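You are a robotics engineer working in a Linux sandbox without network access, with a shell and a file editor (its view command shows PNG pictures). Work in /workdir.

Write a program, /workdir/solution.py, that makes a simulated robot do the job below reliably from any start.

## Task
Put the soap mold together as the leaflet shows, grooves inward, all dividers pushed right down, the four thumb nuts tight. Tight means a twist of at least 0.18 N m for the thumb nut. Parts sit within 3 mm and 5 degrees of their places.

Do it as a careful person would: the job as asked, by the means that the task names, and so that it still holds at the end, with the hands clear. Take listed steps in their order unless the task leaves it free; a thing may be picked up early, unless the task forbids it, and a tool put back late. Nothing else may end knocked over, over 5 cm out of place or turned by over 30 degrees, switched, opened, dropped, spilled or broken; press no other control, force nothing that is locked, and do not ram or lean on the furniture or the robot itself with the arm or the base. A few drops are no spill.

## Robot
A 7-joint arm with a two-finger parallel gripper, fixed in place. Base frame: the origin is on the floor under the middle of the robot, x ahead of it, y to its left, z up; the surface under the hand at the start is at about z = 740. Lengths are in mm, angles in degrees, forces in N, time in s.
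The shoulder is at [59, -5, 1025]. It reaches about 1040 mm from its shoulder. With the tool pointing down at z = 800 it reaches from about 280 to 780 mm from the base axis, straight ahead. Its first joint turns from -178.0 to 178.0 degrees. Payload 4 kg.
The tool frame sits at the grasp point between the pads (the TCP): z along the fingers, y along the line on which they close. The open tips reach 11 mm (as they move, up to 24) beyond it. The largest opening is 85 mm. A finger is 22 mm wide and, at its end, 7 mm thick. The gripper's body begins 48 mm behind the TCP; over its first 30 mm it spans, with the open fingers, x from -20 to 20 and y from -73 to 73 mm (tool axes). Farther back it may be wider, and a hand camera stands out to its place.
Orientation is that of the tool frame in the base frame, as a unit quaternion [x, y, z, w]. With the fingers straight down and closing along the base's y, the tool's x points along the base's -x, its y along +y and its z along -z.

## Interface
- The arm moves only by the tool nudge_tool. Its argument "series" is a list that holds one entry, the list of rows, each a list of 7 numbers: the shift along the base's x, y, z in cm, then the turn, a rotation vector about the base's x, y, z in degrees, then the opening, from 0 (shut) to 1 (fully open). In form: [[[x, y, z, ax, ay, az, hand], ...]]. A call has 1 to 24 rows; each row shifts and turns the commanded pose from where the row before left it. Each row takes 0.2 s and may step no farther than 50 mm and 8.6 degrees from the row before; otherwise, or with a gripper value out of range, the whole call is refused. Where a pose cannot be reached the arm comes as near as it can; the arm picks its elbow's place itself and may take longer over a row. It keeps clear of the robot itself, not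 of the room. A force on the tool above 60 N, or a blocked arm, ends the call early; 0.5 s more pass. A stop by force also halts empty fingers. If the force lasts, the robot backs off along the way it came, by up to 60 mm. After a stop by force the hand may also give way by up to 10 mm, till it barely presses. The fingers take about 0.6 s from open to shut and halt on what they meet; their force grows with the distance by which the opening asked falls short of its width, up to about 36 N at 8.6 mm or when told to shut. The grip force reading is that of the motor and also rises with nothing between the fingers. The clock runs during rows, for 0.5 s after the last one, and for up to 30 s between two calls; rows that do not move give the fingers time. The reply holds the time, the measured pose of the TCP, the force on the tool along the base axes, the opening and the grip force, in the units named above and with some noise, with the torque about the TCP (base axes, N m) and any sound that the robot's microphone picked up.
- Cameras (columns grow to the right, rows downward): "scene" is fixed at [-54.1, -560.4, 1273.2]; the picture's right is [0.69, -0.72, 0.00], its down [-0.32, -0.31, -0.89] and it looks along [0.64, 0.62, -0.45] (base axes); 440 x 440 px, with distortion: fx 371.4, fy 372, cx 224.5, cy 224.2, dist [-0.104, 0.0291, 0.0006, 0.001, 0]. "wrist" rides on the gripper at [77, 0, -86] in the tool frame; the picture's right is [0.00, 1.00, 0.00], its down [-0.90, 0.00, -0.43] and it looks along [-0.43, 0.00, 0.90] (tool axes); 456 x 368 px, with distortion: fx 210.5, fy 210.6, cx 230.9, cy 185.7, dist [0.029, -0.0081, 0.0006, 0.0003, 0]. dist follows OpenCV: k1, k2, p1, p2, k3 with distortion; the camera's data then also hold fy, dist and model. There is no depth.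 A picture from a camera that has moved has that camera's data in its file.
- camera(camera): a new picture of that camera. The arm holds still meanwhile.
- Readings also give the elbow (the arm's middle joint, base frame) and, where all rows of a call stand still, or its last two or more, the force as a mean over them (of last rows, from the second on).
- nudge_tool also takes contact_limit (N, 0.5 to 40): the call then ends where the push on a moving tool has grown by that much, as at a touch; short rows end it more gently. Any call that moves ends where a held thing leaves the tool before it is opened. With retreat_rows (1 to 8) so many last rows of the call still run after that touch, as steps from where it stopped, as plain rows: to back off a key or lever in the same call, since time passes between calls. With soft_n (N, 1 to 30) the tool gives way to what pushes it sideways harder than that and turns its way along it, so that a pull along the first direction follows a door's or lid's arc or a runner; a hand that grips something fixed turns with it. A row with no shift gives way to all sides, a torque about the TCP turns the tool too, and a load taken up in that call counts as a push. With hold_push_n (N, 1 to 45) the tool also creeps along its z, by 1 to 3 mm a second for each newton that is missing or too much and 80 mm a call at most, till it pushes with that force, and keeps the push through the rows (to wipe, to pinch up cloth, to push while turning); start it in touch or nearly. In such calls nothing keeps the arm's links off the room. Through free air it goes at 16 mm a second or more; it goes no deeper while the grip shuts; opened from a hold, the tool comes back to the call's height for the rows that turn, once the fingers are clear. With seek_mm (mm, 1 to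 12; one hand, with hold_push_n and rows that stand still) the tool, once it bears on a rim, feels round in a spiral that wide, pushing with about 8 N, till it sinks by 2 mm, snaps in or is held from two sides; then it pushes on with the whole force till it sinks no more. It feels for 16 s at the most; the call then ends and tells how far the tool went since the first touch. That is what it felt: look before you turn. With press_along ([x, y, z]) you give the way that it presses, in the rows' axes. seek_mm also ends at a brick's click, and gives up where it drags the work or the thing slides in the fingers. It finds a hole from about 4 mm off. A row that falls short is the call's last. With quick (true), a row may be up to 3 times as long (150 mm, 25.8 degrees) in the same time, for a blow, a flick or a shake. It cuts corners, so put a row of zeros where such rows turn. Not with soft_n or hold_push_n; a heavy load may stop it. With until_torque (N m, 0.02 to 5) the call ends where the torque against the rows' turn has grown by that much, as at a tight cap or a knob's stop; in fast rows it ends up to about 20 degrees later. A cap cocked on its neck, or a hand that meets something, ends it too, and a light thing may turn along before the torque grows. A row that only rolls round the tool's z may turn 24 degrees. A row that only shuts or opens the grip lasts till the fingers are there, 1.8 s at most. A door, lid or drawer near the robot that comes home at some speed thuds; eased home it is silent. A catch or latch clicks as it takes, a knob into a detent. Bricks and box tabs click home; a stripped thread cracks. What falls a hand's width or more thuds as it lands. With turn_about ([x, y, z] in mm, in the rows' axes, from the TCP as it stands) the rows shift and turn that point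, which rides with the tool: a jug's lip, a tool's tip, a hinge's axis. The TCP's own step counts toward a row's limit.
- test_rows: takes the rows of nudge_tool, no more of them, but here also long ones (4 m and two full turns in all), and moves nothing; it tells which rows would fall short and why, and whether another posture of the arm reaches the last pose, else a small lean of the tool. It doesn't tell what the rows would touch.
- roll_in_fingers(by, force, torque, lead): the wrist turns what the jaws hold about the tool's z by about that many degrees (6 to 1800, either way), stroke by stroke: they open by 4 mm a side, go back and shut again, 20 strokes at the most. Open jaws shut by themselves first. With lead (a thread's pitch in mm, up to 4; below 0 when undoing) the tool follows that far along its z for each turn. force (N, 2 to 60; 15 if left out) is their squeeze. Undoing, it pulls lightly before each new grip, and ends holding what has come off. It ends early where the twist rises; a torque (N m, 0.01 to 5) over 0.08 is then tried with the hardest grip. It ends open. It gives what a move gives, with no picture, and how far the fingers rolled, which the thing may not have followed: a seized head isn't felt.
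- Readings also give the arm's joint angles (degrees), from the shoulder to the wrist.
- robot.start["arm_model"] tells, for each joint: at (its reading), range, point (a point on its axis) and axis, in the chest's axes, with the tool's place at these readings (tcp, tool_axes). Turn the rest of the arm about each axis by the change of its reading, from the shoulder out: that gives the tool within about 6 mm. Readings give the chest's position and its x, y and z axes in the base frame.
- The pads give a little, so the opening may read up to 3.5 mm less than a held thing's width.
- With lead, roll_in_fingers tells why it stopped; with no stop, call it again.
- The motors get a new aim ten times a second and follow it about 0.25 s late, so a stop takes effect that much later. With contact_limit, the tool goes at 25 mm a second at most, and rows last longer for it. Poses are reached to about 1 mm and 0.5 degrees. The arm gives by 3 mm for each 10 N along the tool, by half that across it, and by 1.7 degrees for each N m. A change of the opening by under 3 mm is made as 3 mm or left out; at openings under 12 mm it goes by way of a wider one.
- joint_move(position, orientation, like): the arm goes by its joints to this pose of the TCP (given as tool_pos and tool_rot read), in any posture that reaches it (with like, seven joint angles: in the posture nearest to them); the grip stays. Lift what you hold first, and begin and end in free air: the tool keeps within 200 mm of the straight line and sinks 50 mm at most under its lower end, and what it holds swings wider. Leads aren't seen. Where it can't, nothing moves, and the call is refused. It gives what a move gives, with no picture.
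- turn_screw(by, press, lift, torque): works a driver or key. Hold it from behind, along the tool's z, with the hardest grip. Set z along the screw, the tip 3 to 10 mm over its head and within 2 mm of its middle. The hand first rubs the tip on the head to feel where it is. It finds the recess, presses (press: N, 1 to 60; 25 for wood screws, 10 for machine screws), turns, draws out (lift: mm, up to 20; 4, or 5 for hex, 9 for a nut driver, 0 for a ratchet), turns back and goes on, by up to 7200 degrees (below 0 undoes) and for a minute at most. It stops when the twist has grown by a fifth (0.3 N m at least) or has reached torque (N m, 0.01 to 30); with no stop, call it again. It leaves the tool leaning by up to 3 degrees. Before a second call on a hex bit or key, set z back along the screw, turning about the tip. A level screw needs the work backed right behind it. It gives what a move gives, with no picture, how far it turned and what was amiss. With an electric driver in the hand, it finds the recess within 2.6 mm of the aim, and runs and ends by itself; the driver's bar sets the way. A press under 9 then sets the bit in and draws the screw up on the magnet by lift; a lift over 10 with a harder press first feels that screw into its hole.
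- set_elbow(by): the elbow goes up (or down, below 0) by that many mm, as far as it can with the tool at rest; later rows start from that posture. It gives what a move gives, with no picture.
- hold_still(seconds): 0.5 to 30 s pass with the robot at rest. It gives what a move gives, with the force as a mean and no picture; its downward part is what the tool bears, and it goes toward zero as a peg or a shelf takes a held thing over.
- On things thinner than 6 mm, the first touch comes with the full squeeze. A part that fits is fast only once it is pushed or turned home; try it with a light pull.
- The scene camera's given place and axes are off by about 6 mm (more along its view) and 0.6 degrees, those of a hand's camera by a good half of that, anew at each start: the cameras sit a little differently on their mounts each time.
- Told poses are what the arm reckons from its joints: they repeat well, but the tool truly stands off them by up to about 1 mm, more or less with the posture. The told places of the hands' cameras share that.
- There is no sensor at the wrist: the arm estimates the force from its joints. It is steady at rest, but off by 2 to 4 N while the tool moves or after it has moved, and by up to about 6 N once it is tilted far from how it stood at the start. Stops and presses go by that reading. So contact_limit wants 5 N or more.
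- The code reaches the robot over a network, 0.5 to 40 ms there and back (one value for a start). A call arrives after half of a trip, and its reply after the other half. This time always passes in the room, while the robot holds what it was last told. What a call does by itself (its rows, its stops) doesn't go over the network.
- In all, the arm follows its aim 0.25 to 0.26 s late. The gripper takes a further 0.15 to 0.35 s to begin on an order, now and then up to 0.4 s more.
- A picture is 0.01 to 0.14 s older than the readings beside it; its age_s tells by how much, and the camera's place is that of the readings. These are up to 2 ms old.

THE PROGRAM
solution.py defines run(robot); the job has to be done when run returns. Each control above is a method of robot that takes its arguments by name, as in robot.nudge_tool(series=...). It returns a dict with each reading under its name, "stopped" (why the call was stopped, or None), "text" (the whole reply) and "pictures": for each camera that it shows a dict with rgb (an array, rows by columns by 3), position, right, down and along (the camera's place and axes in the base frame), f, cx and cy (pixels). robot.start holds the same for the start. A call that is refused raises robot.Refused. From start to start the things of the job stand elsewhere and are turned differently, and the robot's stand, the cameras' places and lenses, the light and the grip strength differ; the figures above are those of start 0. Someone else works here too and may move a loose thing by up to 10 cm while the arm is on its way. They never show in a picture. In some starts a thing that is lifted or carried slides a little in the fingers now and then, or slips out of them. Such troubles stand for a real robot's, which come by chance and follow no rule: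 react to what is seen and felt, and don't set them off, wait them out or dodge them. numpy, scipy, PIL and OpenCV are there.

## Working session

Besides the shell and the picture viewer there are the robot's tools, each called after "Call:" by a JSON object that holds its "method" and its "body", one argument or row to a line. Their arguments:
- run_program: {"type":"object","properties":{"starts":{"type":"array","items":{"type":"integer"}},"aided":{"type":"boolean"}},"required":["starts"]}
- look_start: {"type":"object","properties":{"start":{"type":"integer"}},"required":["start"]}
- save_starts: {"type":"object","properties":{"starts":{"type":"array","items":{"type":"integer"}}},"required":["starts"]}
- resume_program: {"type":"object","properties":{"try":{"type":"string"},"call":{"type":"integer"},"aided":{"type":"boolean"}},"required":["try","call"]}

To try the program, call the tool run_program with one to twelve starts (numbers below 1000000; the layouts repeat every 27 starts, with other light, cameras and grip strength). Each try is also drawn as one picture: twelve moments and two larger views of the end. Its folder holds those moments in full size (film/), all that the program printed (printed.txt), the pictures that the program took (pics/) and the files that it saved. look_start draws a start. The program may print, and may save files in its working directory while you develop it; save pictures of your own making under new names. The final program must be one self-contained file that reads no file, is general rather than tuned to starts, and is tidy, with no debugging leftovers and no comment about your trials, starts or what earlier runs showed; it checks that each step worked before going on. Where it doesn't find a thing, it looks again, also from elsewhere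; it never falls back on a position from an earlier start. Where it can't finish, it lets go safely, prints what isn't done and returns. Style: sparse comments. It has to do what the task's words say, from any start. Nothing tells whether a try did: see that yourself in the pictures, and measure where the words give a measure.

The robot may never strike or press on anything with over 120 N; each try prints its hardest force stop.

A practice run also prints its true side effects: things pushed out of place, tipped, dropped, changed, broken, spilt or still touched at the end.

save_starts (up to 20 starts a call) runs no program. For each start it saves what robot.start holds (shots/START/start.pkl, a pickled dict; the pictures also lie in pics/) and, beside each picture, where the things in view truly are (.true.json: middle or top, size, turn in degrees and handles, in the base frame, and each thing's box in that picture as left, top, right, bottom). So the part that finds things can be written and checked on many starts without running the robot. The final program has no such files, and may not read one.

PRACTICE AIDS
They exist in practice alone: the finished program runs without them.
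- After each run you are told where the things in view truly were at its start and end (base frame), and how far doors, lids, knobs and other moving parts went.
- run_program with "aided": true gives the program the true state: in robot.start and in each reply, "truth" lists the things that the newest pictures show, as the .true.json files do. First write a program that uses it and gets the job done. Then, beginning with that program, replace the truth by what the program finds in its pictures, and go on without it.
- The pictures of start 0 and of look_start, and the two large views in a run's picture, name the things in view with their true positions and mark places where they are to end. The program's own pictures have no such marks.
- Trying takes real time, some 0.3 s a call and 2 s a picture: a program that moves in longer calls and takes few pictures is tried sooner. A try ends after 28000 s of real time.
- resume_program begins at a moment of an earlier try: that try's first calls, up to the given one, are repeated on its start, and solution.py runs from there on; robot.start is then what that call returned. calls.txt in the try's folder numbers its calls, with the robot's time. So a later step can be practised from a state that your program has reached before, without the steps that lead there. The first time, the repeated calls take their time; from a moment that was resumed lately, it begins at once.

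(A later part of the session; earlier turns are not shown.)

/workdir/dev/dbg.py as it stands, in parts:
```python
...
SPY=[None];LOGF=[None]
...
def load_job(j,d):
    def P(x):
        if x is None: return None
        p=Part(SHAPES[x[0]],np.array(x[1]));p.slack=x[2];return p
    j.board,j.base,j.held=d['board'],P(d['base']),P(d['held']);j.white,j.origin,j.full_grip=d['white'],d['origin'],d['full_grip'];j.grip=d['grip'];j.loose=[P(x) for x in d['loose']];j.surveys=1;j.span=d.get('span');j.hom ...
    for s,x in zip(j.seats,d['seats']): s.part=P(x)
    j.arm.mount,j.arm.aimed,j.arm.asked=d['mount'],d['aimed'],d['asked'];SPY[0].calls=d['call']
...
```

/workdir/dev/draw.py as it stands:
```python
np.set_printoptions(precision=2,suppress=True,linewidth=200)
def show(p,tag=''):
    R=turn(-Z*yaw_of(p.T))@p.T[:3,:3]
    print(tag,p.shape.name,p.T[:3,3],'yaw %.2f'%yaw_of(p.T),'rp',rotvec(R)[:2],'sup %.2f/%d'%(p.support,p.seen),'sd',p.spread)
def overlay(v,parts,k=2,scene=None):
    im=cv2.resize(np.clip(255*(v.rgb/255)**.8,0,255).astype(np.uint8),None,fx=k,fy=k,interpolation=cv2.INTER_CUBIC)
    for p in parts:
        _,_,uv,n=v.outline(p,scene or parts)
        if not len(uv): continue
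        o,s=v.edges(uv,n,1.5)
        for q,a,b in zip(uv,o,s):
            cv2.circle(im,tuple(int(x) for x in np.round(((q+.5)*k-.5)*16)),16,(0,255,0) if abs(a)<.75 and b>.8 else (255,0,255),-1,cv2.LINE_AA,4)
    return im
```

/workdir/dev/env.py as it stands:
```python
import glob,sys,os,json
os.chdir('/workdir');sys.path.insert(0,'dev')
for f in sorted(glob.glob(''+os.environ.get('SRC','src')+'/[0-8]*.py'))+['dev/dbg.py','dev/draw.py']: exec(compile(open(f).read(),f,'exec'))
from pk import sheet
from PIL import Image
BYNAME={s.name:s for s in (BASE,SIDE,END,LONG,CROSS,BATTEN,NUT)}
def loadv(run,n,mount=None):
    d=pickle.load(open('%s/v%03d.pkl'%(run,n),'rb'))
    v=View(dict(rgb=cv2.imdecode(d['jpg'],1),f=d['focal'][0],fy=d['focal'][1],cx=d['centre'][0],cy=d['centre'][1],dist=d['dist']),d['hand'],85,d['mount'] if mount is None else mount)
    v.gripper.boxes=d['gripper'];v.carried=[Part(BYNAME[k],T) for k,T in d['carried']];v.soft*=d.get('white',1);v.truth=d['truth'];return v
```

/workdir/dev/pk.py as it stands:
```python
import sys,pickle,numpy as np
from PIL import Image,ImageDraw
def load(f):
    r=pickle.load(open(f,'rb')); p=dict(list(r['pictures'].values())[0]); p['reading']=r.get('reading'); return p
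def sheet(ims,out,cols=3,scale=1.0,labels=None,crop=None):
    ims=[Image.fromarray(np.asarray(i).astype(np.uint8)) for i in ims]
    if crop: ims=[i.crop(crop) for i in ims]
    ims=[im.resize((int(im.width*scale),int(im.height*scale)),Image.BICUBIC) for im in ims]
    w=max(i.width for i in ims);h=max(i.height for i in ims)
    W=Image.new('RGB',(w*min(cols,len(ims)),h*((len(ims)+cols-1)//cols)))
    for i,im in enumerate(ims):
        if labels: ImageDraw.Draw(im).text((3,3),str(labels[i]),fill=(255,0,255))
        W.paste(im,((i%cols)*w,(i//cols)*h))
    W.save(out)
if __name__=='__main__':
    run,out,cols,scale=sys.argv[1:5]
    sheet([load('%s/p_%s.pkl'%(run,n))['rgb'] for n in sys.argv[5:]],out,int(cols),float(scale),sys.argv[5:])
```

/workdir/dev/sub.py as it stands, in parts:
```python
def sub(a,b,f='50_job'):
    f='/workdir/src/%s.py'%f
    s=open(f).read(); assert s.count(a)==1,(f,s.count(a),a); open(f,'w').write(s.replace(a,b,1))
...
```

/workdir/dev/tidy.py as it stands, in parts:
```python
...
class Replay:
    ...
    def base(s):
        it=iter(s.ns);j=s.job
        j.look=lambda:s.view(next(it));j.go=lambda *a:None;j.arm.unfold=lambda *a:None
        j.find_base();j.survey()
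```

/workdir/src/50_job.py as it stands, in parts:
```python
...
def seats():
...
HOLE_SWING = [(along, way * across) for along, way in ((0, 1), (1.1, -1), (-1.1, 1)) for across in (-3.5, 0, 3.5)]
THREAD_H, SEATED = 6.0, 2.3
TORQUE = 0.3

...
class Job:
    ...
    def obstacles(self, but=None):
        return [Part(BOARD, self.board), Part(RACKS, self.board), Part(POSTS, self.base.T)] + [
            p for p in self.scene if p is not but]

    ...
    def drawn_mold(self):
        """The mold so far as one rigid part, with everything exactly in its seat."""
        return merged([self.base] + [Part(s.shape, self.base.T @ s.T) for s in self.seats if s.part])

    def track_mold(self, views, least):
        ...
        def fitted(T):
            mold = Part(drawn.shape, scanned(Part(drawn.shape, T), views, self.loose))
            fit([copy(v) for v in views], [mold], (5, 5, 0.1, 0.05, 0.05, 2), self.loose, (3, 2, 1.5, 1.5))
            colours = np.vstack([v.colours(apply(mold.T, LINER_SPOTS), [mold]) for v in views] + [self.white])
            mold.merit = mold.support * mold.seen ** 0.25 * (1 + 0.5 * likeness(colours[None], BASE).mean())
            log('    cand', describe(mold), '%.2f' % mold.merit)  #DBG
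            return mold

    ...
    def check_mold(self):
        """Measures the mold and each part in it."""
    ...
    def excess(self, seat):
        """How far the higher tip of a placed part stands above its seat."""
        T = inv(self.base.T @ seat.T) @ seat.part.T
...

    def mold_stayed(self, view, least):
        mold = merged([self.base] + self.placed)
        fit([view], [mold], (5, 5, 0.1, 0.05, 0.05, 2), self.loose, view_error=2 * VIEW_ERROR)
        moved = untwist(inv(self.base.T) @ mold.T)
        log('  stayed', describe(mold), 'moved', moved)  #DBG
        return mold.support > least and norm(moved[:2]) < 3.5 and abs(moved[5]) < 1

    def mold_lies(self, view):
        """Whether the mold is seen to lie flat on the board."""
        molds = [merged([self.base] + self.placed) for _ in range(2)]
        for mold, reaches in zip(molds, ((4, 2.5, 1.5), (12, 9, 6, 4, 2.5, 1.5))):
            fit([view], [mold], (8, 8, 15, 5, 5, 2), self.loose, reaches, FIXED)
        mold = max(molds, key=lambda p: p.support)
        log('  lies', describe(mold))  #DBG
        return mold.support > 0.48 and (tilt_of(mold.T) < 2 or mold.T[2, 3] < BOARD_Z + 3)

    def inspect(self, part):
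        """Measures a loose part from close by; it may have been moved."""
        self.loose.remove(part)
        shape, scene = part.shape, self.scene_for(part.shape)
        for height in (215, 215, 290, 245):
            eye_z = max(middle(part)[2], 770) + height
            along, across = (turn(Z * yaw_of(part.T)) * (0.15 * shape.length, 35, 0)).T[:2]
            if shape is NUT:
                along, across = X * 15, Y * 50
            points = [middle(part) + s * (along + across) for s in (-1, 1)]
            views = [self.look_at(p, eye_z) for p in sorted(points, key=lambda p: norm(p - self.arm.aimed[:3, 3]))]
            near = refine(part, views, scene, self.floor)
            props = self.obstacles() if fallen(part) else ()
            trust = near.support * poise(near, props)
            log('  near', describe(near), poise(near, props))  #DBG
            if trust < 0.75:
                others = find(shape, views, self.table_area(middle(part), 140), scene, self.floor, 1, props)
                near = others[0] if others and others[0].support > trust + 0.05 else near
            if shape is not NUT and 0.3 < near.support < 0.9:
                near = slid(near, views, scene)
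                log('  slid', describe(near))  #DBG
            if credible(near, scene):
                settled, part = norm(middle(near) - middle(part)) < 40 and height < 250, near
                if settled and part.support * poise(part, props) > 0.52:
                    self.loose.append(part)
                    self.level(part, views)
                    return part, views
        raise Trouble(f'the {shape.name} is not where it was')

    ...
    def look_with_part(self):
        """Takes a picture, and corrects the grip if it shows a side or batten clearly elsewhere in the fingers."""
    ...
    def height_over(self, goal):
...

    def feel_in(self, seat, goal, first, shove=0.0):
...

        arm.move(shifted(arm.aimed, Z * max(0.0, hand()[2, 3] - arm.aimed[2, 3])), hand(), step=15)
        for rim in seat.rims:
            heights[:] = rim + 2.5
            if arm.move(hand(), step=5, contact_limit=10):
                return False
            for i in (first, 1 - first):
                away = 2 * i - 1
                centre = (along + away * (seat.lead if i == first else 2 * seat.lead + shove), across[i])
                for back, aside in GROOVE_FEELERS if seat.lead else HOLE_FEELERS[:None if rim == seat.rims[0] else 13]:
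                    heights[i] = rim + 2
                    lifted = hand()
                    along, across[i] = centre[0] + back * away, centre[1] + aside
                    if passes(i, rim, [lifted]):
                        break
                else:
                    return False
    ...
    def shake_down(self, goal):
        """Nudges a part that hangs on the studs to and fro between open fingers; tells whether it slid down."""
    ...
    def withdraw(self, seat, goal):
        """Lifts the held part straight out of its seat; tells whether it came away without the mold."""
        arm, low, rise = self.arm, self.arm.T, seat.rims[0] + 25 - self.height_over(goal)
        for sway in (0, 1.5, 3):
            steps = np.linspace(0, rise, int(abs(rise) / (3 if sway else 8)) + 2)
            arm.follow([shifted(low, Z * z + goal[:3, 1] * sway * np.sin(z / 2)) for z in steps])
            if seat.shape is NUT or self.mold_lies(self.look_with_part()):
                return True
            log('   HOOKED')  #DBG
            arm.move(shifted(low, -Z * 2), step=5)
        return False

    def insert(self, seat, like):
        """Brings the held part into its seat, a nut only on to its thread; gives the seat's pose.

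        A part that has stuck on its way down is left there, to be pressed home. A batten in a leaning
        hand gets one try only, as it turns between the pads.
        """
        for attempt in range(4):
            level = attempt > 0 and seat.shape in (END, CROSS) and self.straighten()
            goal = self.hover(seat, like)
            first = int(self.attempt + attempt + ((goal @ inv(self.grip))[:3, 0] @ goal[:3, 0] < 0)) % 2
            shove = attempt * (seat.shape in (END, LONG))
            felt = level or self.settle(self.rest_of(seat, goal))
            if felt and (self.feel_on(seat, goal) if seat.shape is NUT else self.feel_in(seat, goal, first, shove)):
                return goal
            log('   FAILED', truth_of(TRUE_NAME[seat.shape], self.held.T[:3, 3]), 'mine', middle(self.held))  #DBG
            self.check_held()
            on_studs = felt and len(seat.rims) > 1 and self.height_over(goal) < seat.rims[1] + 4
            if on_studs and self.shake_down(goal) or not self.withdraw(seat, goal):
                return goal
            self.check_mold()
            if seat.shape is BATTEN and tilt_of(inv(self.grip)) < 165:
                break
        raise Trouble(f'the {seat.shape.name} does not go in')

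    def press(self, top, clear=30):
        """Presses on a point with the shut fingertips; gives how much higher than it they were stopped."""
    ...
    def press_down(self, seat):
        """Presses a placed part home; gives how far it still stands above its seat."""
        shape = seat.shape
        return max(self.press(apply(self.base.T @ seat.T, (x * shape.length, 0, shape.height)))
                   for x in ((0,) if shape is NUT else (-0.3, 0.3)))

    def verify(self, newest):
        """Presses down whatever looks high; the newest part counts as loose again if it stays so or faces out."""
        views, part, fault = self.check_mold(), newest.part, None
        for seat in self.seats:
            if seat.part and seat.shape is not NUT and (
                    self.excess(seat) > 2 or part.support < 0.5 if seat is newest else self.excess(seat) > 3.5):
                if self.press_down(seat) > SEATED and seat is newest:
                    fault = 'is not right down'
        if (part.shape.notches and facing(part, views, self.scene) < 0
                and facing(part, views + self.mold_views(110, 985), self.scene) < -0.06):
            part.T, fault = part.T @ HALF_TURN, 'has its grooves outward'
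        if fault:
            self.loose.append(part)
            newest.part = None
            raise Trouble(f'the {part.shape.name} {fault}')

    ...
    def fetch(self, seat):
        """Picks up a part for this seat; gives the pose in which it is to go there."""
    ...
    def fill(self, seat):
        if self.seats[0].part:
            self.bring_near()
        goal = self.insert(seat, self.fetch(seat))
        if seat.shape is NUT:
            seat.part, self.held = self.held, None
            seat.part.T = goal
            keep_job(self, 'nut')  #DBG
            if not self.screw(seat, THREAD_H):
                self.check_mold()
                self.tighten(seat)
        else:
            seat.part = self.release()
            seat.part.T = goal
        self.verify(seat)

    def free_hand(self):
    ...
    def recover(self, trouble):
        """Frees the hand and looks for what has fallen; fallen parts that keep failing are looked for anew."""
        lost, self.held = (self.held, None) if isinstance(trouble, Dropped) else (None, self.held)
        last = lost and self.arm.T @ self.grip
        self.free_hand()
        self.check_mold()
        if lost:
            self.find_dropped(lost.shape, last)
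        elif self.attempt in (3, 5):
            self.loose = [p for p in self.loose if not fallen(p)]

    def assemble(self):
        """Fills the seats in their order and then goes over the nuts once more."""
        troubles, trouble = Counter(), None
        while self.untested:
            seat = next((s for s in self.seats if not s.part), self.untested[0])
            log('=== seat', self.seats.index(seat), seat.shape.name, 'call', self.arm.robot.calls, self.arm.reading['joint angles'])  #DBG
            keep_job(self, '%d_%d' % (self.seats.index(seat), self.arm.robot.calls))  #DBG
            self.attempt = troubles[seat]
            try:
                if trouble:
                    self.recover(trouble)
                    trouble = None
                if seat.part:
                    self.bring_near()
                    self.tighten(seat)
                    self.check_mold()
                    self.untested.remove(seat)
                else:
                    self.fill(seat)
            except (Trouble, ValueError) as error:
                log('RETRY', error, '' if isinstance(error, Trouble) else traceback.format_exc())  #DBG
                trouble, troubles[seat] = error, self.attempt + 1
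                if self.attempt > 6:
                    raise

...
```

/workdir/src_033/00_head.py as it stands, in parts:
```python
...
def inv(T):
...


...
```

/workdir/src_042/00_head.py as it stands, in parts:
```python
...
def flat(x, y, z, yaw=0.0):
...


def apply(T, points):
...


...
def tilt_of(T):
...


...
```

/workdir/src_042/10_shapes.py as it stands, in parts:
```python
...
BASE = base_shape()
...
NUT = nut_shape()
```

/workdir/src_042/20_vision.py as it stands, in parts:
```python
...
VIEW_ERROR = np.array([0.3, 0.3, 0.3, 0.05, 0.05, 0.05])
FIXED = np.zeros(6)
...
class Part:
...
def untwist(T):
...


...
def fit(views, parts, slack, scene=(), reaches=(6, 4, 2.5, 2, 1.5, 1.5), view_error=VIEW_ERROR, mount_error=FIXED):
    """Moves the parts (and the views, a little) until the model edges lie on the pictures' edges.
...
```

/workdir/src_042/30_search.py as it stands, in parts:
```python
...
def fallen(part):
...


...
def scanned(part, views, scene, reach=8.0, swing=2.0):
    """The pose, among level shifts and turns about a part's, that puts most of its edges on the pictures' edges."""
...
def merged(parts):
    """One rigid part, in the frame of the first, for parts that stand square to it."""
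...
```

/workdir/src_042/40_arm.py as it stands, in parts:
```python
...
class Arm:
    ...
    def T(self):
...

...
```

```bash
cd /workdir && cat > dev/h1.py <<'EOF'
exec(open('/workdir/dev/env.py').read())
import re
class A: pass
def job_at(run,call):
    fs=sorted((int(f.split('_')[-1][:-4]),f) for f in glob.glob(run+'/job_*_*.pkl'))
    f=[f for c,f in fs if c<=call][-1];d=pickle.load(open(f,'rb'))
    j=Job.__new__(Job);j.seats=seats();j.arm=A();SPY[0]=A();load_job(j,d);SPY[0]=None;return j
cases=[('031_start35',(64,74,84)),('031_start41',(37,)),('037_start508',(62,106,110,114,118)),('037_start522',(46,)),('038_start556',(62,)),('042_start51',(47,)),('042_start57',(41,45,46,47)),('042_start578',(44,)),('042_start579',(49,)),('042_start583',(50,51,52)),('033_start507',(55,))]
def trial(j,v,tag):
    lv=j.drawn_mold();lv.T=scanned(lv,[v],j.loose)
    fit([copy(v)],[lv],(5,5,.1,.05,.05,2),j.loose,(3,2,1.5,1.5),2*VIEW_ERROR)
    molds=[merged([j.base]+j.placed) for _ in range(2)]
    for mold, reaches in zip(molds, ((4, 2.5, 1.5), (12, 9, 6, 4, 2.5, 1.5))):
        fit([v], [mold], (8, 8, 15, 5, 5, 2), j.loose, reaches, FIXED)
    m=max(molds,key=lambda p:p.support)
    print(tag,'level %.2f/%d'%(lv.support,lv.seen),np.round(untwist(inv(j.base.T)@lv.T)[[0,1,5]],1),'free %.2f/%d tilt %.1f z %.1f'%(m.support,m.seen,tilt_of(m.T),m.T[2,3]-749))
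for r,ns in cases:
    run='runs/'+r
    for n in ns:
        v=loadv(run,n);call=pickle.load(open('%s/v%03d.pkl'%(run,n),'rb'))['call']
        trial(job_at(run,call),v,'%s %d'%(r,n))
print('hooked')
for r,n,xy,yaw,k in (('030_start28',1,(561.8,97.1),-91,1),('030_start28',2,(561.8,97.1),-91,1),('030_start28',3,(561.8,97.1),-91,1),('022_start4',20,None,0,0),('022_start6',32,None,0,0)):
    run='runs/'+r;v=loadv(run,n)
    if xy is None:
        t=[t for m in range(n-1,0,-1) for t in loadv(run,m).truth if t['name']=='mold base' and t['tilt']==0][0];xy,yaw=t['centre'][:2],t['yaw']
    j=Job.__new__(Job);j.seats=seats();j.base=Part(BASE,flat(*xy,749,yaw));j.loose=[]
    for s in j.seats[:k]: s.part=Part(s.shape,j.base.T@s.T)
    trial(j,v,'%s %d'%(r,n))
EOF
python3 dev/h1.py
```

```text
031_start35 64 level 0.84/115 [-0.7  0.9  0.1] free 0.81/117 tilt 0.4 z 0.5
031_start35 74 level 0.57/481 [-2.8 -0.9  0.3] free 0.74/298 tilt 0.8 z 2.1
031_start35 84 level 0.52/544 [-2.1  0.7 -0. ] free 0.76/363 tilt 0.3 z 0.9
031_start41 37 level 0.72/219 [-2.3  4.1 -1. ] free 0.64/178 tilt 2.1 z 0.6
037_start508 62 level 0.72/549 [-2.5 -0.4  0.2] free 0.82/439 tilt 0.2 z 1.8
037_start508 106 level 0.86/755 [ 2.6  2.6 -0.4] free 0.73/623 tilt 0.7 z 2.2
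037_start508 110 level 0.76/776 [ 1.9  3.5 -0.3] free 0.68/601 tilt 0.9 z 1.1
037_start508 114 level 0.77/721 [ 1.8  3.4 -0.3] free 0.70/610 tilt 0.6 z 2.6
037_start508 118 level 0.78/723 [ 2.3  3.9 -0.4] free 0.66/581 tilt 0.5 z 2.2
037_start522 46 level 0.78/298 [-1.   1.4 -0. ] free 0.76/202 tilt 0.6 z -0.7
038_start556 62 level 0.73/612 [-2.6  0.5 -0.1] free 0.74/567 tilt 1.1 z 0.2
042_start51 47 level 0.74/264 [-0.3  6.1  1.1] free 0.50/178 tilt 6.8 z 1.0
042_start57 41 level 0.92/234 [ 0.9  0.8 -0.2] free 0.88/182 tilt 0.2 z 0.1
042_start57 45 level 0.89/247 [-0.6 -3.4  1.1] free 0.85/186 tilt 1.3 z 1.8
042_start57 46 level 0.88/251 [-0.5 -3.4  1.1] free 0.90/188 tilt 1.1 z 1.3
042_start57 47 level 0.86/255 [-0.8 -3.3  1.1] free 0.84/191 tilt 1.6 z 1.8
042_start578 44 level 0.65/238 [ 0.5  0.6 -0.1] free 0.92/240 tilt 0.4 z 1.6
042_start579 49 level 0.74/547 [-2.4 -1.7  0. ] free 0.67/371 tilt 0.4 z 0.2
042_start583 50 level 0.64/246 [-1.   3.5  1. ] free 0.61/226 tilt 4.7 z 4.0
042_start583 51 level 0.68/247 [0.8 3.4 1. ] free 0.43/232 tilt 0.3 z 0.2
042_start583 52 level 0.64/264 [1.7 3.9 1. ] free 0.51/232 tilt 4.3 z 1.4
033_start507 55 level 0.85/209 [ 0.5  1.8 -0.3] free 0.69/155 tilt 3.0 z 10.5
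hooked
030_start28 1 level 0.60/195 [ 0.7 -5.3  0.6] free 0.79/188 tilt 6.8 z 14.1
030_start28 2 level 0.57/199 [ 0.5 -4.2  0.5] free 0.80/190 tilt 7.0 z 13.7
030_start28 3 level 0.72/227 [-0.7 -0.9 -0.2] free 0.78/228 tilt 0.6 z 0.7
022_start4 20 level 0.03/347 [-8.2 -3.9 -2. ] free 0.12/374 tilt 20.4 z 30.5
022_start6 32 level 0.04/337 [7.8 7.4 2.3] free 0.07/307 tilt 5.0 z 12.5
```

```bash
cd /workdir && cat > /tmp/ed.py <<'EOF'
exec(open('/workdir/dev/sub.py').read())
sub('''        molds = [merged([self.base] + self.placed) for _ in range(2)]
        for mold, reaches in zip(molds, ((4, 2.5, 1.5), (12, 9, 6, 4, 2.5, 1.5))):
            fit([view], [mold], (8, 8, 15, 5, 5, 2), self.loose, reaches, FIXED)
        mold = max(molds, key=lambda p: p.support)
''','''        lying, *hanging = (merged([self.base] + self.placed) for _ in range(3))
        lying.T = scanned(lying, [view], self.loose)
        fit([copy(view)], [lying], MOLD_SLACK, self.loose, (3, 2, 1.5, 1.5), 2 * VIEW_ERROR)
        for mold, reaches in zip(hanging, ((4, 2.5, 1.5), (12, 9, 6, 4, 2.5, 1.5))):
            fit([view], [mold], (8, 8, 15, 5, 5, 2), self.loose, reaches, FIXED)
        mold = max([lying, *hanging], key=lambda p: p.support + 0.05 * (p is lying))
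''','50_job')
sub('''[mold], (5, 5, 0.1, 0.05, 0.05, 2), self.loose, (3, 2, 1.5, 1.5))''','''[mold], MOLD_SLACK, self.loose, (3, 2, 1.5, 1.5))''','50_job')
sub('''[mold], (5, 5, 0.1, 0.05, 0.05, 2), self.loose, view_error''','''[mold], MOLD_SLACK, self.loose, view_error''','50_job')
sub('''THREAD_H, SEATED = 6.0, 2.3
''','''MOLD_SLACK = (5, 5, 0.1, 0.05, 0.05, 2)
THREAD_H, SEATED = 6.0, 2.3
''','50_job')
sub('''        for sway in (0, 1.5, 3):
            steps =''','''        for sway in (0, 1.5, 3):
            steps =''','50_job')
sub('''            if seat.shape is NUT or self.mold_lies(self.look_with_part()):''','''            if seat.shape is NUT or seat.lead and rise < 33 or self.mold_lies(self.look_with_part()):''','50_job')
sub('''            on_studs = felt and len(seat.rims) > 1 and self.height_over(goal) < seat.rims[1] + 4
            if on_studs and self.shake_down(goal) or not self.withdraw(seat, goal):
                return goal
''','''            height = self.height_over(goal) if felt else np.inf
            if len(seat.rims) > 1 and height < seat.rims[1] + 4 and self.shake_down(goal):
                return goal
            if seat.lead and height < 8 or not self.withdraw(seat, goal):
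                return goal
''','50_job')
sub('''    def verify(self, newest):
        """Presses down whatever looks high; the newest part counts as loose again if it stays so or faces out."""
        views, part, fault = self.check_mold(), newest.part, None
        for seat in self.seats:
            if seat.part and seat.shape is not NUT and (
                    self.excess(seat) > 2 or part.support < 0.5 if seat is newest else self.excess(seat) > 3.5):
''','''    def verify(self, newest, felt_high):
        """Presses down whatever seems high; the newest part counts as loose again if it stays so or faces out."""
        views, part, fault = self.check_mold(), newest.part, None
        doubt = felt_high or self.excess(newest) > 2 or part.support < 0.5
        for seat in self.seats:
            if seat.part and seat.shape is not NUT and (doubt if seat is newest else self.excess(seat) > 3.5):
''','50_job')
sub('''        goal = self.insert(seat, self.fetch(seat))
        if seat.shape is NUT:''','''        goal = self.insert(seat, self.fetch(seat))
        felt_high = self.height_over(goal) > 1.5
        if seat.shape is NUT:''','50_job')
sub('''        self.verify(seat)
''','''        self.verify(seat, felt_high)
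''','50_job')
sub('''(seat.lead if i == first else 2 * seat.lead + shove), across[i])''','''(0.5 * seat.lead if i == first else 1.5 * seat.lead + shove), across[i])''','50_job')
EOF
cat dev/sub.py; python3 /tmp/ed.py && diff -r src_042 src
```

```text
def sub(a,b,f='50_job'):
    f='/workdir/src/%s.py'%f
    s=open(f).read(); assert s.count(a)==1,(f,s.count(a),a); open(f,'w').write(s.replace(a,b,1))
def between(a,b,new,f='50_job'):
    f='/workdir/src/%s.py'%f
    s=open(f).read(); i=s.index(a); j=s.index(b,i) if b else len(s); open(f,'w').write(s[:i]+new+s[j:])
diff -r src_042/50_job.py src/50_job.py
41a42
> MOLD_SLACK = (5, 5, 0.1, 0.05, 0.05, 2)
245c246
<             fit([copy(v) for v in views], [mold], (5, 5, 0.1, 0.05, 0.05, 2), self.loose, (3, 2, 1.5, 1.5))
---
>             fit([copy(v) for v in views], [mold], MOLD_SLACK, self.loose, (3, 2, 1.5, 1.5))
293c294
<         fit([view], [mold], (5, 5, 0.1, 0.05, 0.05, 2), self.loose, view_error=2 * VIEW_ERROR)
---
>         fit([view], [mold], MOLD_SLACK, self.loose, view_error=2 * VIEW_ERROR)
300,301c301,304
<         molds = [merged([self.base] + self.placed) for _ in range(2)]
<         for mold, reaches in zip(molds, ((4, 2.5, 1.5), (12, 9, 6, 4, 2.5, 1.5))):
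---
>         lying, *hanging = (merged([self.base] + self.placed) for _ in range(3))
>         lying.T = scanned(lying, [view], self.loose)
>         fit([copy(view)], [lying], MOLD_SLACK, self.loose, (3, 2, 1.5, 1.5), 2 * VIEW_ERROR)
>         for mold, reaches in zip(hanging, ((4, 2.5, 1.5), (12, 9, 6, 4, 2.5, 1.5))):
303c306
<         mold = max(molds, key=lambda p: p.support)
---
>         mold = max([lying, *hanging], key=lambda p: p.support + 0.05 * (p is lying))
830c833
<                 centre = (along + away * (seat.lead if i == first else 2 * seat.lead + shove), across[i])
---
>                 centre = (along + away * (0.5 * seat.lead if i == first else 1.5 * seat.lead + shove), across[i])
900c903
<             if seat.shape is NUT or self.mold_lies(self.look_with_part()):
---
>             if seat.shape is NUT or seat.lead and rise < 33 or self.mold_lies(self.look_with_part()):
922,923c925,928
<             on_studs = felt and len(seat.rims) > 1 and self.height_over(goal) < seat.rims[1] + 4
<             if on_studs and self.shake_down(goal) or not self.withdraw(seat, goal):
---
>             height = self.height_over(goal) if felt else np.inf
>             if len(seat.rims) > 1 and height < seat.rims[1] + 4 and self.shake_down(goal):
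>                 return goal
>             if seat.lead and height < 8 or not self.withdraw(seat, goal):
948,949c953,954
<     def verify(self, newest):
<         """Presses down whatever looks high; the newest part counts as loose again if it stays so or faces out."""
---
>     def verify(self, newest, felt_high):
>         """Presses down whatever seems high; the newest part counts as loose again if it stays so or faces out."""
950a956
>         doubt = felt_high or self.excess(newest) > 2 or part.support < 0.5
952,953c958
<             if seat.part and seat.shape is not NUT and (
<                     self.excess(seat) > 2 or part.support < 0.5 if seat is newest else self.excess(seat) > 3.5):
---
>             if seat.part and seat.shape is not NUT and (doubt if seat is newest else self.excess(seat) > 3.5):
1067a1073
>         felt_high = self.height_over(goal) > 1.5
1078c1084
<         self.verify(seat)
---
>         self.verify(seat, felt_high)
```

```bash
cd /workdir && awk '{t=$1+0} t>=472 && t<=760' runs/042_start57/log.txt | grep -vE " view |cand | track | high |base base" | cut -c1-175 | head -80; grep -n "^def find" -A48 src/30_search.py | head -170
```

```text
 472   near end [606.7 249.7 768.6] yaw -0.01 rp [-0.5 -0.3] sup 0.56/225 | true d [ -3.4 -19.1  -3.9] yaw 180 tilt 90 1.0
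 472   slid end [606.7 249.7 768.6] yaw -0.01 rp [-0.5 -0.3] sup 0.56/225 | true d [ -3.4 -19.1  -3.9] yaw 180 tilt 90
 472    facing 0.01
 472   level end [606.3 249.9 767.2] yaw -0.06 rp [0. 0.] sup 0.57/295 | true d [ -3.7 -19.1  -5.3] yaw 180 tilt 90 0.3
 472   plan [ 0.    0.   35.95  0.    0.    0.  ] 26.0
 476   above end [606.5 250.2 767.1] yaw 0.29 rp [0. 0.] sup 0.61/90 | true d [ -3.5 -18.8  -5.4] yaw 180 tilt 90
 476   found end [606.5 250.4 767.2] yaw -0.01 rp [0. 0.] sup 0.56/387 | true d [ -3.5 -18.6  -5.3] yaw 180 tilt 90
 479   gripped [607.8  249.7  825.96] err [ 1.3  -0.73 22.81] [ 0.1   0.11 -0.34] F [-0.5, -1.1, 2.4] [0.07, 0.16, -0.07] w 26.4 0.2 stopped in row 4: the force on the tool ch
 481 RETRY the fingers did not get hold of the end 
 481 === seat 2 end call 281 [23.3, 49.6, -2.3, 66.8, 1.8, 63.8, -25.4]
 492   near end [606.5 249.7 767.9] yaw -0.10 rp [-0.6 -0.3] sup 0.49/294 | true d [ -4.7 -19.1  -4.6] yaw 180 tilt 90 1.0
 492   slid end [606.5 249.7 767.9] yaw -0.10 rp [-0.6 -0.3] sup 0.49/294 | true d [ -4.7 -19.1  -4.6] yaw 180 tilt 90
 496   near end [606.4 250.2 767.9] yaw 179.94 rp [0.2 0.6] sup 0.50/313 | true d [ -4.8 -18.7  -4.6] yaw 180 tilt 90 1.0
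 496   slid end [606.4 250.2 767.9] yaw 179.94 rp [0.2 0.6] sup 0.50/313 | true d [ -4.8 -18.7  -4.6] yaw 180 tilt 90
 500   near end [606.9 250.1 769.9] yaw 0.10 rp [-0.3 -0. ] sup 0.61/228 | true d [ -4.1 -18.7  -2.6] yaw 180 tilt 90 1.0
 500   slid end [606.9 250.1 769.9] yaw 0.10 rp [-0.3 -0. ] sup 0.61/228 | true d [ -4.1 -18.7  -2.6] yaw 180 tilt 90
 504   near end [606.6 250.  768.5] yaw -179.86 rp [0.6 0.1] sup 0.56/246 | true d [ -4.5 -18.8  -4. ] yaw 180 tilt 90 1.0
 504   slid end [606.6 250.  768.5] yaw -179.86 rp [0.6 0.1] sup 0.56/246 | true d [ -4.5 -18.8  -4. ] yaw 180 tilt 90
 504    facing -0.03
 504   level end [606.4 250.4 767.2] yaw -0.03 rp [ 0. -0.] sup 0.50/297 | true d [ -4.6 -18.6  -5.3] yaw 180 tilt 90 0.3
 504   plan [ 0.    0.   35.95  0.    0.    0.  ] 26.0
 507   above end [606.7 250.4 767.2] yaw 0.39 rp [ 0. -0.] sup 0.49/91 | true d [ -4.3 -18.6  -5.3] yaw 180 tilt 90
 507   found end [606.7 250.8 767.3] yaw -0.02 rp [ 0. -0.] sup 0.49/389 | true d [ -4.3 -18.2  -5.2] yaw 180 tilt 90
 511   gripped [606.3  250.6  825.76] err [-0.41 -0.17 22.49] [0.11 0.01 0.25] F [0.6, 0.3, 1.9] [-0.04, 0.23, 0.01] w 26.1 0.1 stopped in row 4: the force on the tool changed
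 513 RETRY the fingers did not get hold of the end 
 513 === seat 2 end call 309 [23.2, 50.1, -3.0, 66.3, 2.7, 64.2, -26.5]
 523   near end [606.4 249.7 768. ] yaw -0.02 rp [-0.5 -0.1] sup 0.53/300 | true d [ -4.7 -20.1  -4.5] yaw 180 tilt 90 1.0
 523   slid end [606.4 249.7 768. ] yaw -0.02 rp [-0.5 -0.1] sup 0.53/300 | true d [ -4.7 -20.1  -4.5] yaw 180 tilt 90
 523    facing 0.04
 523   level end [606.2 249.9 767.3] yaw -0.05 rp [0. 0.] sup 0.49/306 | true d [ -4.8 -20.1  -5.2] yaw 180 tilt 90 0.3
 523   plan [  0.     0.    41.95   0.     0.   180.  ] 26.0
 531   above end [606.2 250.9 767. ] yaw -0.45 rp [-0.  0.] sup 0.45/98 | true d [ -4.8 -19.1  -5.5] yaw 180 tilt 90
 531   found end [606.3 250.2 767.4] yaw -0.04 rp [ 0. -0.] sup 0.44/403 | true d [ -4.7 -19.8  -5.1] yaw 180 tilt 90
 535   gripped [605.9  250.2  825.36] err [-0.37  0.03 16.05] [ 0.56 -0.23  0.16] F [-0.8, -1.1, 2.8] [0.06, -0.04, 0.05] w 26.1 0.0 stopped in row 5: the force on the tool ch
 537 RETRY the fingers did not get hold of the end 
 537 === seat 2 end call 326 [5.3, 57.2, -45.1, 64.9, 38.6, 72.4, 131.9]
 552   near end [606.6 250.  768.4] yaw -0.06 rp [-0.1 -0.4] sup 0.48/300 | true d [ -4.5 -20.   -4.1] yaw 180 tilt 90 1.0
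 552   slid end [606.6 250.  768.4] yaw -0.06 rp [-0.1 -0.4] sup 0.48/300 | true d [ -4.5 -20.   -4.1] yaw 180 tilt 90
 557   near end [606.6 249.8 768.8] yaw -0.07 rp [-0.1 -0.3] sup 0.47/297 | true d [ -4.5 -20.1  -3.7] yaw 180 tilt 90 1.0
 557   slid end [606.6 249.8 768.8] yaw -0.07 rp [-0.1 -0.3] sup 0.47/297 | true d [ -4.5 -20.1  -3.7] yaw 180 tilt 90
 561   near end [607.4 249.5 770.9] yaw -0.16 rp [-0.1 -1.1] sup 0.61/210 | true d [ -4.1 -20.4  -1.7] yaw 180 tilt 90 1.0
 561   slid end [607.4 249.5 770.9] yaw -0.16 rp [-0.1 -1.1] sup 0.61/210 | true d [ -4.1 -20.4  -1.7] yaw 180 tilt 90
 564   near end [607.7 249.4 770.9] yaw -0.31 rp [-0.4 -1.5] sup 0.57/216 | true d [ -3.9 -20.4  -1.7] yaw 180 tilt 90 1.0
 564   slid end [607.7 249.4 770.9] yaw -0.31 rp [-0.4 -1.5] sup 0.57/216 | true d [ -3.9 -20.4  -1.7] yaw 180 tilt 90
 564    facing 0.08
 564   level end [607.5 249.4 771. ] yaw -0.26 rp [-0.5 -1.1] sup 0.56/216 | true d [ -3.9 -20.3  -1.5] yaw 180 tilt 90 4
 564   plan [  0.     0.    35.95   0.     0.   180.  ] 26.0
 572   above end [607.  249.1 771. ] yaw -0.56 rp [-0.5 -1.1] sup 0.42/101 | true d [ -4.4 -20.7  -1.5] yaw 180 tilt 90
 572   found end [607.1 249.2 771.7] yaw -0.28 rp [-0.7 -1.2] sup 0.49/312 | true d [ -4.3 -20.5  -0.9] yaw 180 tilt 90
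 576   gripped [607.1  250.3  825.96] err [ 0.7   0.67 18.37] [ 0.12 -0.1  -0.4 ] F [-0.1, 0.4, 1.9] [-0.2, 0.14, -0.03] w 26.4 0.0 stopped in row 5: the force on the tool cha
 578 RETRY the fingers did not get hold of the end 
 578 === seat 2 end call 356 [5.6, 56.7, -44.9, 66.6, 40.1, 71.3, 130.5]
 593   near end [607.8 249.5 770.9] yaw -0.34 rp [-0.3 -2. ] sup 0.43/280 | true d [ -4.  -21.4  -1.6] yaw 180 tilt 90 1.0
 593   slid end [607.8 249.5 770.9] yaw -0.34 rp [-0.3 -2. ] sup 0.43/280 | true d [ -4.  -21.4  -1.6] yaw 180 tilt 90
 597   near end [607.9 249.4 770.8] yaw -0.28 rp [-0.6 -2.1] sup 0.47/284 | true d [ -3.9 -21.4  -1.7] yaw 180 tilt 90 1.0
 597   slid end [607.9 249.4 770.8] yaw -0.28 rp [-0.6 -2.1] sup 0.47/284 | true d [ -3.9 -21.4  -1.7] yaw 180 tilt 90
 601   near end [607.5 250.1 770.1] yaw -0.14 rp [ 0.6 -1.2] sup 0.56/207 | true d [ -4.  -21.1  -2.4] yaw 180 tilt 90 1.0
 601   slid end [607.5 250.1 770.1] yaw -0.14 rp [ 0.6 -1.2] sup 0.56/207 | true d [ -4.  -21.1  -2.4] yaw 180 tilt 90
 605   near end [607.7 250.1 769.9] yaw -0.25 rp [ 1.  -1.4] sup 0.46/294 | true d [ -3.9 -21.3  -2.6] yaw 180 tilt 90 1.0
 605   slid end [607.7 250.1 769.9] yaw -0.25 rp [ 1.  -1.4] sup 0.46/294 | true d [ -3.9 -21.3  -2.6] yaw 180 tilt 90
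 605 RETRY the end is not where it was 
 605 === seat 2 end call 379 [31.3, 27.5, -0.6, 102.1, 15.7, 27.1, -29.5]
 631     fallen end [611.9 293.7 795.2] yaw -0.44 rp [ 88.1 -12.4] sup 0.84/770 | true d [0.6 0.2 0.7] yaw 180 tilt 90 0.84
 631   loose end [630.8 488.  750.1] yaw -1.74 rp [ 0.8 -0. ] sup 0.85/688 | true d [-0.3 -0.3  1.6] yaw -2 tilt 0
 631   loose long divider [ 612.7 -105.2  749.6] yaw 178.25 rp [ 0.  -0.1] sup 0.87/843 | true d [-0.3 -0.2  1.1] yaw -2 tilt 0
 631   loose long divider [613.8 -67.4 749.5] yaw 178.29 rp [0.3 0.1] sup 0.86/1006 | true d [-0.3 -0.3  1. ] yaw -2 tilt 0
 631   loose cross divider [ 611.3 -181.2  749.5] yaw 178.24 rp [-0.1  0.1] sup 0.84/619 | true d [ 1.2 -0.2  1. ] yaw -2 tilt 0
 631   loose cross divider [ 609.9 -219.   749.3] yaw 178.27 rp [-0.4 -0. ] sup 0.81/658 | true d [ 0.9 -0.1  0.8] yaw -2 tilt 0
 631   loose cross divider [ 612.8 -143.1  748.1] yaw 177.57 rp [0.7 1.5] sup 0.60/551 | true d [ 1.2  0.2 -0.4] yaw -2 tilt 0
 631   loose batten [ 607.7 -279.2  748.7] yaw 178.35 rp [-1.5  0.1] sup 0.92/782 | true d [ 0.7 -0.4 -0.3] yaw -92 tilt 0
 631   loose batten [611.7 620.6 741.6] yaw 0.18 rp [-0.1 -0.1] sup 0.91/530 | true d [ 0.7 -0.4  1.6] yaw -90 tilt 0
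 631   loose nut [463.3 204.8 749.2] yaw -0.00 rp [-0.  0.] sup 0.90/303 | true d [ 0.3 -0.2  0.7] yaw 62 tilt 0
 631   loose nut [474.4 147.4 749.2] yaw -0.00 rp [ 0.  -0.1] sup 0.87/347 | true d [0.4 0.4 0.7] yaw -97 tilt 0
 631   loose nut [486.3 327.  749. ] yaw -1.73 rp [0.  0.1] sup 0.90/129 | true d [0.3 1.  0.5] yaw -176 tilt 0
 631   loose nut [ 481.8 -153.1  749. ] yaw 38.27 rp [-0.   0.1] sup 0.96/146 | true d [-0.2 -0.1  0.5] yaw -53 tilt 0
 631   loose end [611.9 293.7 795.2] yaw -0.44 rp [ 88.1 -12.4] sup 0.84/770 | true d [0.6 0.2 0.7] yaw 180 tilt 90
 665   near end [611.3 293.4 796.7] yaw -0.32 rp [ 93.5 -12.2] sup 0.83/334 | true d [ 0.6 -0.   0.2] yaw 180 tilt 90 1.0
 665   slid end [611.3 293.4 796.7] yaw -0.32 rp [ 93.5 -12.2] sup 0.83/334 | true d [ 0.6 -0.   0.2] yaw 180 tilt 90
 665   level end [611.3 293.4 796.8] yaw -0.32 rp [ 93.5 -12.2] sup 0.83/334 | true d [ 0.6 -0.   0.2] yaw 180 tilt 90 5
 665   READY end [611.3 293.4 796.8] yaw -0.32 rp [ 93.5 -12.2] sup 0.83/334 | true d [ 0.6 -0.   0.2] yaw 180 tilt 90 (array([ 35.  ,  17.88,  40.15, 156.  ,   0.  ,   0.  ])
242:def find_fallen(shape, views, area, scene, props):
243-    """The likeliest part of this shape in the area, in whatever way it has come to lie; may be none."""
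244-    plain = slab(shape.name, shape.length, shape.width, shape.height)
245-
246-    def fitted(model, T, slack=(10, 10, 10, 20, 8, 8), reaches=(9, 6, 4, 2.5, 1.5)):
247-        part = Part(model, T)
248-        fit(views, [part], slack, scene, reaches, FIXED)
249-        part.merit, part.slack = standing(part, views, scene) * poise(part, props), slack
250-        return part
251-
252-    def leaders(parts, count):
253-        kept = []
254-        for part in sorted(parts, key=lambda p: -p.merit):
255-            if len(kept) < count and all(gap(core(part), p).max() > 3 for p in kept):
256-                kept.append(part)
257-        for p in kept[:6 * VERBOSE]: log('     try', describe(p), '%.2f' % p.merit, poise(p, props))  #DBG
258-        return kept
259-
260-    tries = [fitted(plain, T) for T in fallen_guesses(shape, views, area)]
261-    for count in (5, 3):
262-        for part in leaders(tries, count):
263-            level = unit(inv(part.T)[:3, :3] @ np.cross(Z, part.T[:3, 0]))
264-            for s in (-1, 1):
265-                tries += [fitted(plain, T) for T in [part.T @ flat(s * 20, 0, 0), shifted(part.T, s * 12 * Z)] + [
266-                    part.T @ about_middle(shape, s * vector) for vector in (20 * X, 8 * level, 16 * level)]]
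267-    starts = [T for p in leaders(tries, 3)
268-              for T in ways_round(Part(shape, p.T @ about_middle(shape, 180 * X * (p.T[2, 2] < 0))))]
269-    best = max((fitted(shape, T @ flat(x, 0, 0), (10, 5, 5, 6, 4, 4), (6, 4, 2.5, 1.5, 1.5))
270-                for T in starts for x in (0, -14, 14, -28, 28)), key=lambda p: p.merit, default=None)
271-    log('    fallen', best and describe(best), best and '%.2f' % best.merit)  #DBG
272-    return [best] if best and best.merit > 0.45 else []
273-
274-
275:def find(shape, views, area, scene, floor, count, props=()):
276-    """The likeliest loose parts of this shape in the area, the best first. Nothing in scene is found.
277-
278-    With props, the things that it may lie on, a part is also looked for as fallen.
279-    """
280-    z = RESTING[shape][0]
281-    for view in views if props else ():
282-        view.explain(scene)
283-    plan = Plan(views, shape, z, area)
284-    known = sum(p.shape is shape for p in scene)
285-    guesses = (plan.discs(NUT_R, count + known + 4) if shape is NUT
286-               else plan.rectangles(shape.length, shape.width, count + known + 9))
287-    guesses = [Part(shape, flat(x, y, z - shape.height, yaw)) for x, y, yaw in guesses]
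288-    found = []
289-
290-    def admit(part):
291-        rivals = [p for p in found if overlap(part, p) or overlap(p, part)]
292-        if all(part.merit > p.merit for p in rivals):
293-            found[:] = [p for p in found if p not in rivals] + [part]
294-
295-    for rank, part in enumerate(g for g in guesses if not any(overlap(g, p) for p in scene)):
296-        if shape is not NUT and rank > count + 2 and len(found) >= count:
297-            break
298-        part = refine(part, views, scene + [p for p in found if not overlap(part, p)], floor)
299-        if shape is BATTEN and part.support < 0.65:
300-            part = slid(part, views, scene)
301-        part.merit = part.support - 0.1 * rank if shape is NUT else standing(part, views, scene) - 0.02 * rank
302-        log('    cand', describe(part))  #DBG
303-        if credible(part, scene) and (shape is NUT or part.merit > 0.33):
304-            admit(part)
305-    sure = [p for p in found if p.support > 0.75]
306-    if props and shape is not NUT and len(sure) < count:
307-        for part in find_fallen(shape, views, area, scene + sure, props):
308-            admit(part)
309-    return sorted(found, key=lambda p: -p.merit)[:count]
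310-
311-
312-def scanned(part, views, scene, reach=8.0, swing=2.0):
313-    """The pose, among level shifts and turns about a part's, that puts most of its edges on the pictures' edges."""
314-    shifts = np.arange(-reach, reach + 0.1, 0.8)
315-    moves = np.array(list(product(shifts, shifts, np.arange(-swing, swing + 0.1, 0.4))), np.float32)
316-    score = -1e-3 * np.abs(moves).sum(1)
317-    for view in views:
318-        points, _, uv, normal = view.outline(part, scene)
319-        if len(points):
320-            rates = np.array([((view.project(apply(part.T @ flat(x, y, 0, yaw), points))[0] - uv) * normal).sum(1)
321-                              for x, y, yaw in np.eye(3)], np.float32)
322-            steps, _, strength = view.profiles(uv, normal, 2.5 * reach)
323-            edge = gaussian_filter1d(np.clip(strength - 0.6, 0, 1.5), 1.6, axis=1)
```

```bash
cd /workdir && sed -n 120,241p src/30_search.py
```

```text
    """Points spread over the middle plane of a part."""
    s = part.shape
    across = (Y if s.width > s.height else Z) * (max(s.width, s.height) / 2 - 8)
    line = np.linspace(-1, 1, 15)[:, None] * X * (s.length / 2 - 8) + Z * s.height / 2
    return apply(part.T, np.r_[line - across, line, line + across])


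def overlap(a, b):
    return (gap(core(a) + 3 * Z, b) < 0.25 * min(a.shape.width, a.shape.height) + 1).sum() > 2


def credible(part, scene):
    """Whether enough of a fitted part is in sight, and it is not sunk into anything."""
    return (part.support > 0.4 and part.seen > 15 + 0.6 * part.shape.length
            and apply(part.T, part.shape.points)[:, 2].min() > TABLE_Z - 6 and not any(overlap(part, p) for p in scene))


def standing(part, views, scene):
    """How well the views bear out a part: by its edges, if they are not other parts' edges, and by its colour."""
    if not credible(part, scene):
        return 0.0
    pixels = [np.round(v.outline(part, scene)[2]).astype(int).T for v in views]
    novel = np.concatenate([v.novel[rows, columns] for v, (columns, rows) in zip(views, pixels)]).mean()
    colours = np.vstack([v.colours(core(part), scene) for v in views] + [np.zeros((1, 3), np.float32)])
    return (part.support * np.sqrt(min(1, part.seen / (1.5 * part.shape.length + 60))) * min(1, 0.35 + novel)
            * min(1, 0.4 + likeness(colours[None], part.shape).mean()))


def poise(part, props):
    """A factor against a part that is neither plainly seen nor borne by the table or the props, if given."""
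    if not props or part.support > 0.8 and part.seen > 2 * part.shape.length:
        return 1.0
    own, theirs = apply(part.T, part.shape.points), np.vstack([apply(p.T, p.shape.points) for p in props])
    feet = np.r_[own[np.min([own[:, 2] - TABLE_Z] + [gap(own, p) for p in props], axis=0) < 5],
                 theirs[gap(theirs, part) < 3]]
    return 1.0 if len(feet) and ((feet - middle(part)) @ RING.T).max(0).min() > -6 else 0.6


def fallen(part):
    return part.shape is not NUT and tilt_of(part.T) > 20


def about_middle(shape, vector):
    return pose(Z * shape.height / 2, turn(vector)) @ flat(0, 0, -shape.height / 2)


def ways_round(part):
    """The poses of a part that differ only in where its grooves or slots are."""
    turns = {SIDE: [Z], END: [Z], LONG: [X], CROSS: [X]}.get(part.shape, [])
    return [part.T] + [part.T @ about_middle(part.shape, 180 * axis) for axis in turns]


def nut_rests(nut, views, floor):
    """For each way in which a nut may lie about here, the pose that best fills the nut-coloured patches.

    Gives that pose, its slack and a merit.
    """
    centre, half, play = middle(nut), 24, 12
    ticks = np.arange(-half - play, half + play + 1)
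    cells = np.stack(np.meshgrid(ticks, ticks, 0, indexing='ij'), -1)[:, :, 0] + centre
    patches = []
    for view in views:
        uv, seen = view.project(cells)
        seen[seen] = ~view.hidden(cells[seen], [])
        if seen[half + play, half + play]:
            rgb = cv2.remap(view.soft, uv.astype(np.float32), None, cv2.INTER_LINEAR)
            patch = np.maximum(likeness(rgb, NUT), np.clip((45 - rgb.mean(2)) / 15, 0, 0.5)) - 0.5
            patches.append((view.eye[:3, 3], (patch * seen).astype(np.float32)))
    ring = np.c_[np.cos(np.arange(16) * np.pi / 8), np.sin(np.arange(16) * np.pi / 8), np.zeros(16)]
    # blur takes about a millimetre off a patch
    drums = [np.r_[ring * (r - 1) + Z * (z + 1), ring * (r - 1) + Z * (NUT_H - 1)]
             for r, z in ((COLLAR_R, 0), (NUT_R, COLLAR_H))]

    def match(height, way, tilt):
        T = pose((*centre[:2], height), turn(Z * way) @ turn(Y * tilt)) @ flat(0, 0, -NUT_H / 2)
        score, area = np.zeros((1, 1)), len(patches) * np.pi * NUT_R ** 2
        for eye, patch in patches:
            mask = np.zeros((2 * half + 1,) * 2, np.uint8)
            for rays in (apply(T, drum) - eye for drum in drums):
                shadow = (eye + rays * (centre[2] - eye[2]) / rays[:, 2:] - centre)[:, 1::-1] + half
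                cv2.fillConvexPoly(mask, cv2.convexHull(np.int32(16 * shadow)), 1, shift=4)
            score = score + cv2.matchTemplate(patch, mask.astype(np.float32), cv2.TM_CCORR) / area
        return score.max(), shifted(T, (*np.subtract(np.unravel_index(score.argmax(), score.shape), play), 0))

    levels = {floor(centre[:2] + 10 * r[:2]) for r in ring[::4]}
    ways = [([(z + NUT_H / 2, 0, tilt) for z in levels], (2, 2, 0.2, 0.3, 0.3, 0), 0.11) for tilt in (0, 180)]
    ways += [([(z + NUT_R - 0.3, quarter + way, 90) for z in levels for way in range(-45, 45, 15)],
              (0.3, 2, 2, 8, 1, 0), 0.11)
             for quarter in range(0, 360, 90)]
    ways += [([(min(levels) + 9 + tilt / 15, way, abs(over - tilt)) for tilt in (20, 42) for way in range(0, 360, 45)],
              (3, 3, 3, 15, 15, 0), 0) for over in (0, 180)]
    rests = [(*max((match(*w) for w in poses), key=lambda m: m[0]), slack, bonus) for poses, slack, bonus in ways]
    best = max(r[0] for r in rests)
    return [(T, slack, bonus + 3 * (score - best)) for score, T, slack, bonus in rests]


def refine(part, views, scene, floor):
    """Fits a loose part, trying the ways round that a rough search can't tell apart."""
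    shape, tries = part.shape, []
    slack = RESTING[shape][1] if tilt_of(part.T) < 3 or shape is BATTEN else (5, 5, 5, 6, 4, 4)
    starts = [(shifted(T, Z * z), slack, -0.1 * (tilt_of(T) > 150))
              for T in ways_round(part) for z in ((0, -4.5, 4.5) if shape is BATTEN else (0,))]
    for T, slack, merit in nut_rests(part, views, floor) if shape is NUT else starts:
        tries.append(Part(shape, T))
        fit(views, tries[-1:], slack, scene, (4, 2.5, 1.5, 1.5), FIXED)
        tries[-1].slack, tries[-1].merit = slack, tries[-1].support + merit
        log('      try', describe(tries[-1]), '%.2f' % merit) if VERBOSE else 0  #DBG
    return max(tries, key=lambda p: p.merit)


def fallen_guesses(shape, views, area):
    """Poses to try for a fallen part, from its outline at several levels."""
    size = (0, shape.width, shape.height)
    for z in (755, 770, 790, 810, 830, 855):
        plan = Plan(views, shape, z, area)
        for rolls in ((90, 50, -50), (20, -20), (0,)):
            for x, y, yaw in plan.rectangles(shape.length, np.abs(turn(X * rolls[0])[1]) @ size, 3):
                for roll, pitch in product(rolls, (0, -10, 10, -20, 20) if z > 760 else (0,)):
                    T = flat(x, y, z - 0.4 * np.abs(turn(X * roll)[2]) @ size - shape.height / 2, yaw)
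                    yield T @ about_middle(shape, Y * pitch) @ about_middle(shape, X * roll)
```

```bash
cd /workdir && cat > /tmp/ed.py <<'EOF'
exec(open('/workdir/dev/sub.py').read())
sub('''            props = self.obstacles() if fallen(part) else ()
''','''            props = self.obstacles() if fallen(part) or self.attempt > 1 else ()
''')
sub('''        return max(self.press(apply(self.base.T @ seat.T, (x * shape.length, 0, shape.height)))
                   for x in ((0,) if shape is NUT else (-0.3, 0.3)))
''','''        return max((self.press(apply(self.base.T @ seat.T, (x * shape.length, 0, shape.height)))
                    for x in ((0,) if shape is NUT else (-0.3, 0.3))), key=abs)
''')
sub('''                if self.press_down(seat) > SEATED and seat is newest:
                    fault = 'is not right down'
        if (part.shape.notches and facing''','''                if not -6 < self.press_down(seat) < SEATED and seat is newest:
                    fault = 'is not in its seat'
        if (not fault and part.shape.notches and facing''')
sub('''        elif self.attempt in (3, 5):''','''        elif self.attempt in (3, 5, 7):''')
sub('''                if self.attempt > 6:''','''                if self.attempt > 8:''')
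EOF
python3 /tmp/ed.py && grep -n "def verify" -A18 src/50_job.py
```

```text
953:    def verify(self, newest, felt_high):
954-        """Presses down whatever seems high; the newest part counts as loose again if it stays so or faces out."""
955-        views, part, fault = self.check_mold(), newest.part, None
956-        doubt = felt_high or self.excess(newest) > 2 or part.support < 0.5
957-        for seat in self.seats:
958-            if seat.part and seat.shape is not NUT and (doubt if seat is newest else self.excess(seat) > 3.5):
959-                if not -6 < self.press_down(seat) < SEATED and seat is newest:
960-                    fault = 'is not in its seat'
961-        if (not fault and part.shape.notches and facing(part, views, self.scene) < 0
962-                and facing(part, views + self.mold_views(110, 985), self.scene) < -0.06):
963-            part.T, fault = part.T @ HALF_TURN, 'has its grooves outward'
964-        if fault:
965-            self.loose.append(part)
966-            newest.part = None
967-            raise Trouble(f'the {part.shape.name} {fault}')
968-
969-    # ------------------------------------------------------------ nuts
970-
971-    def nut_hand(self, seat, height, roll=0.0):
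```

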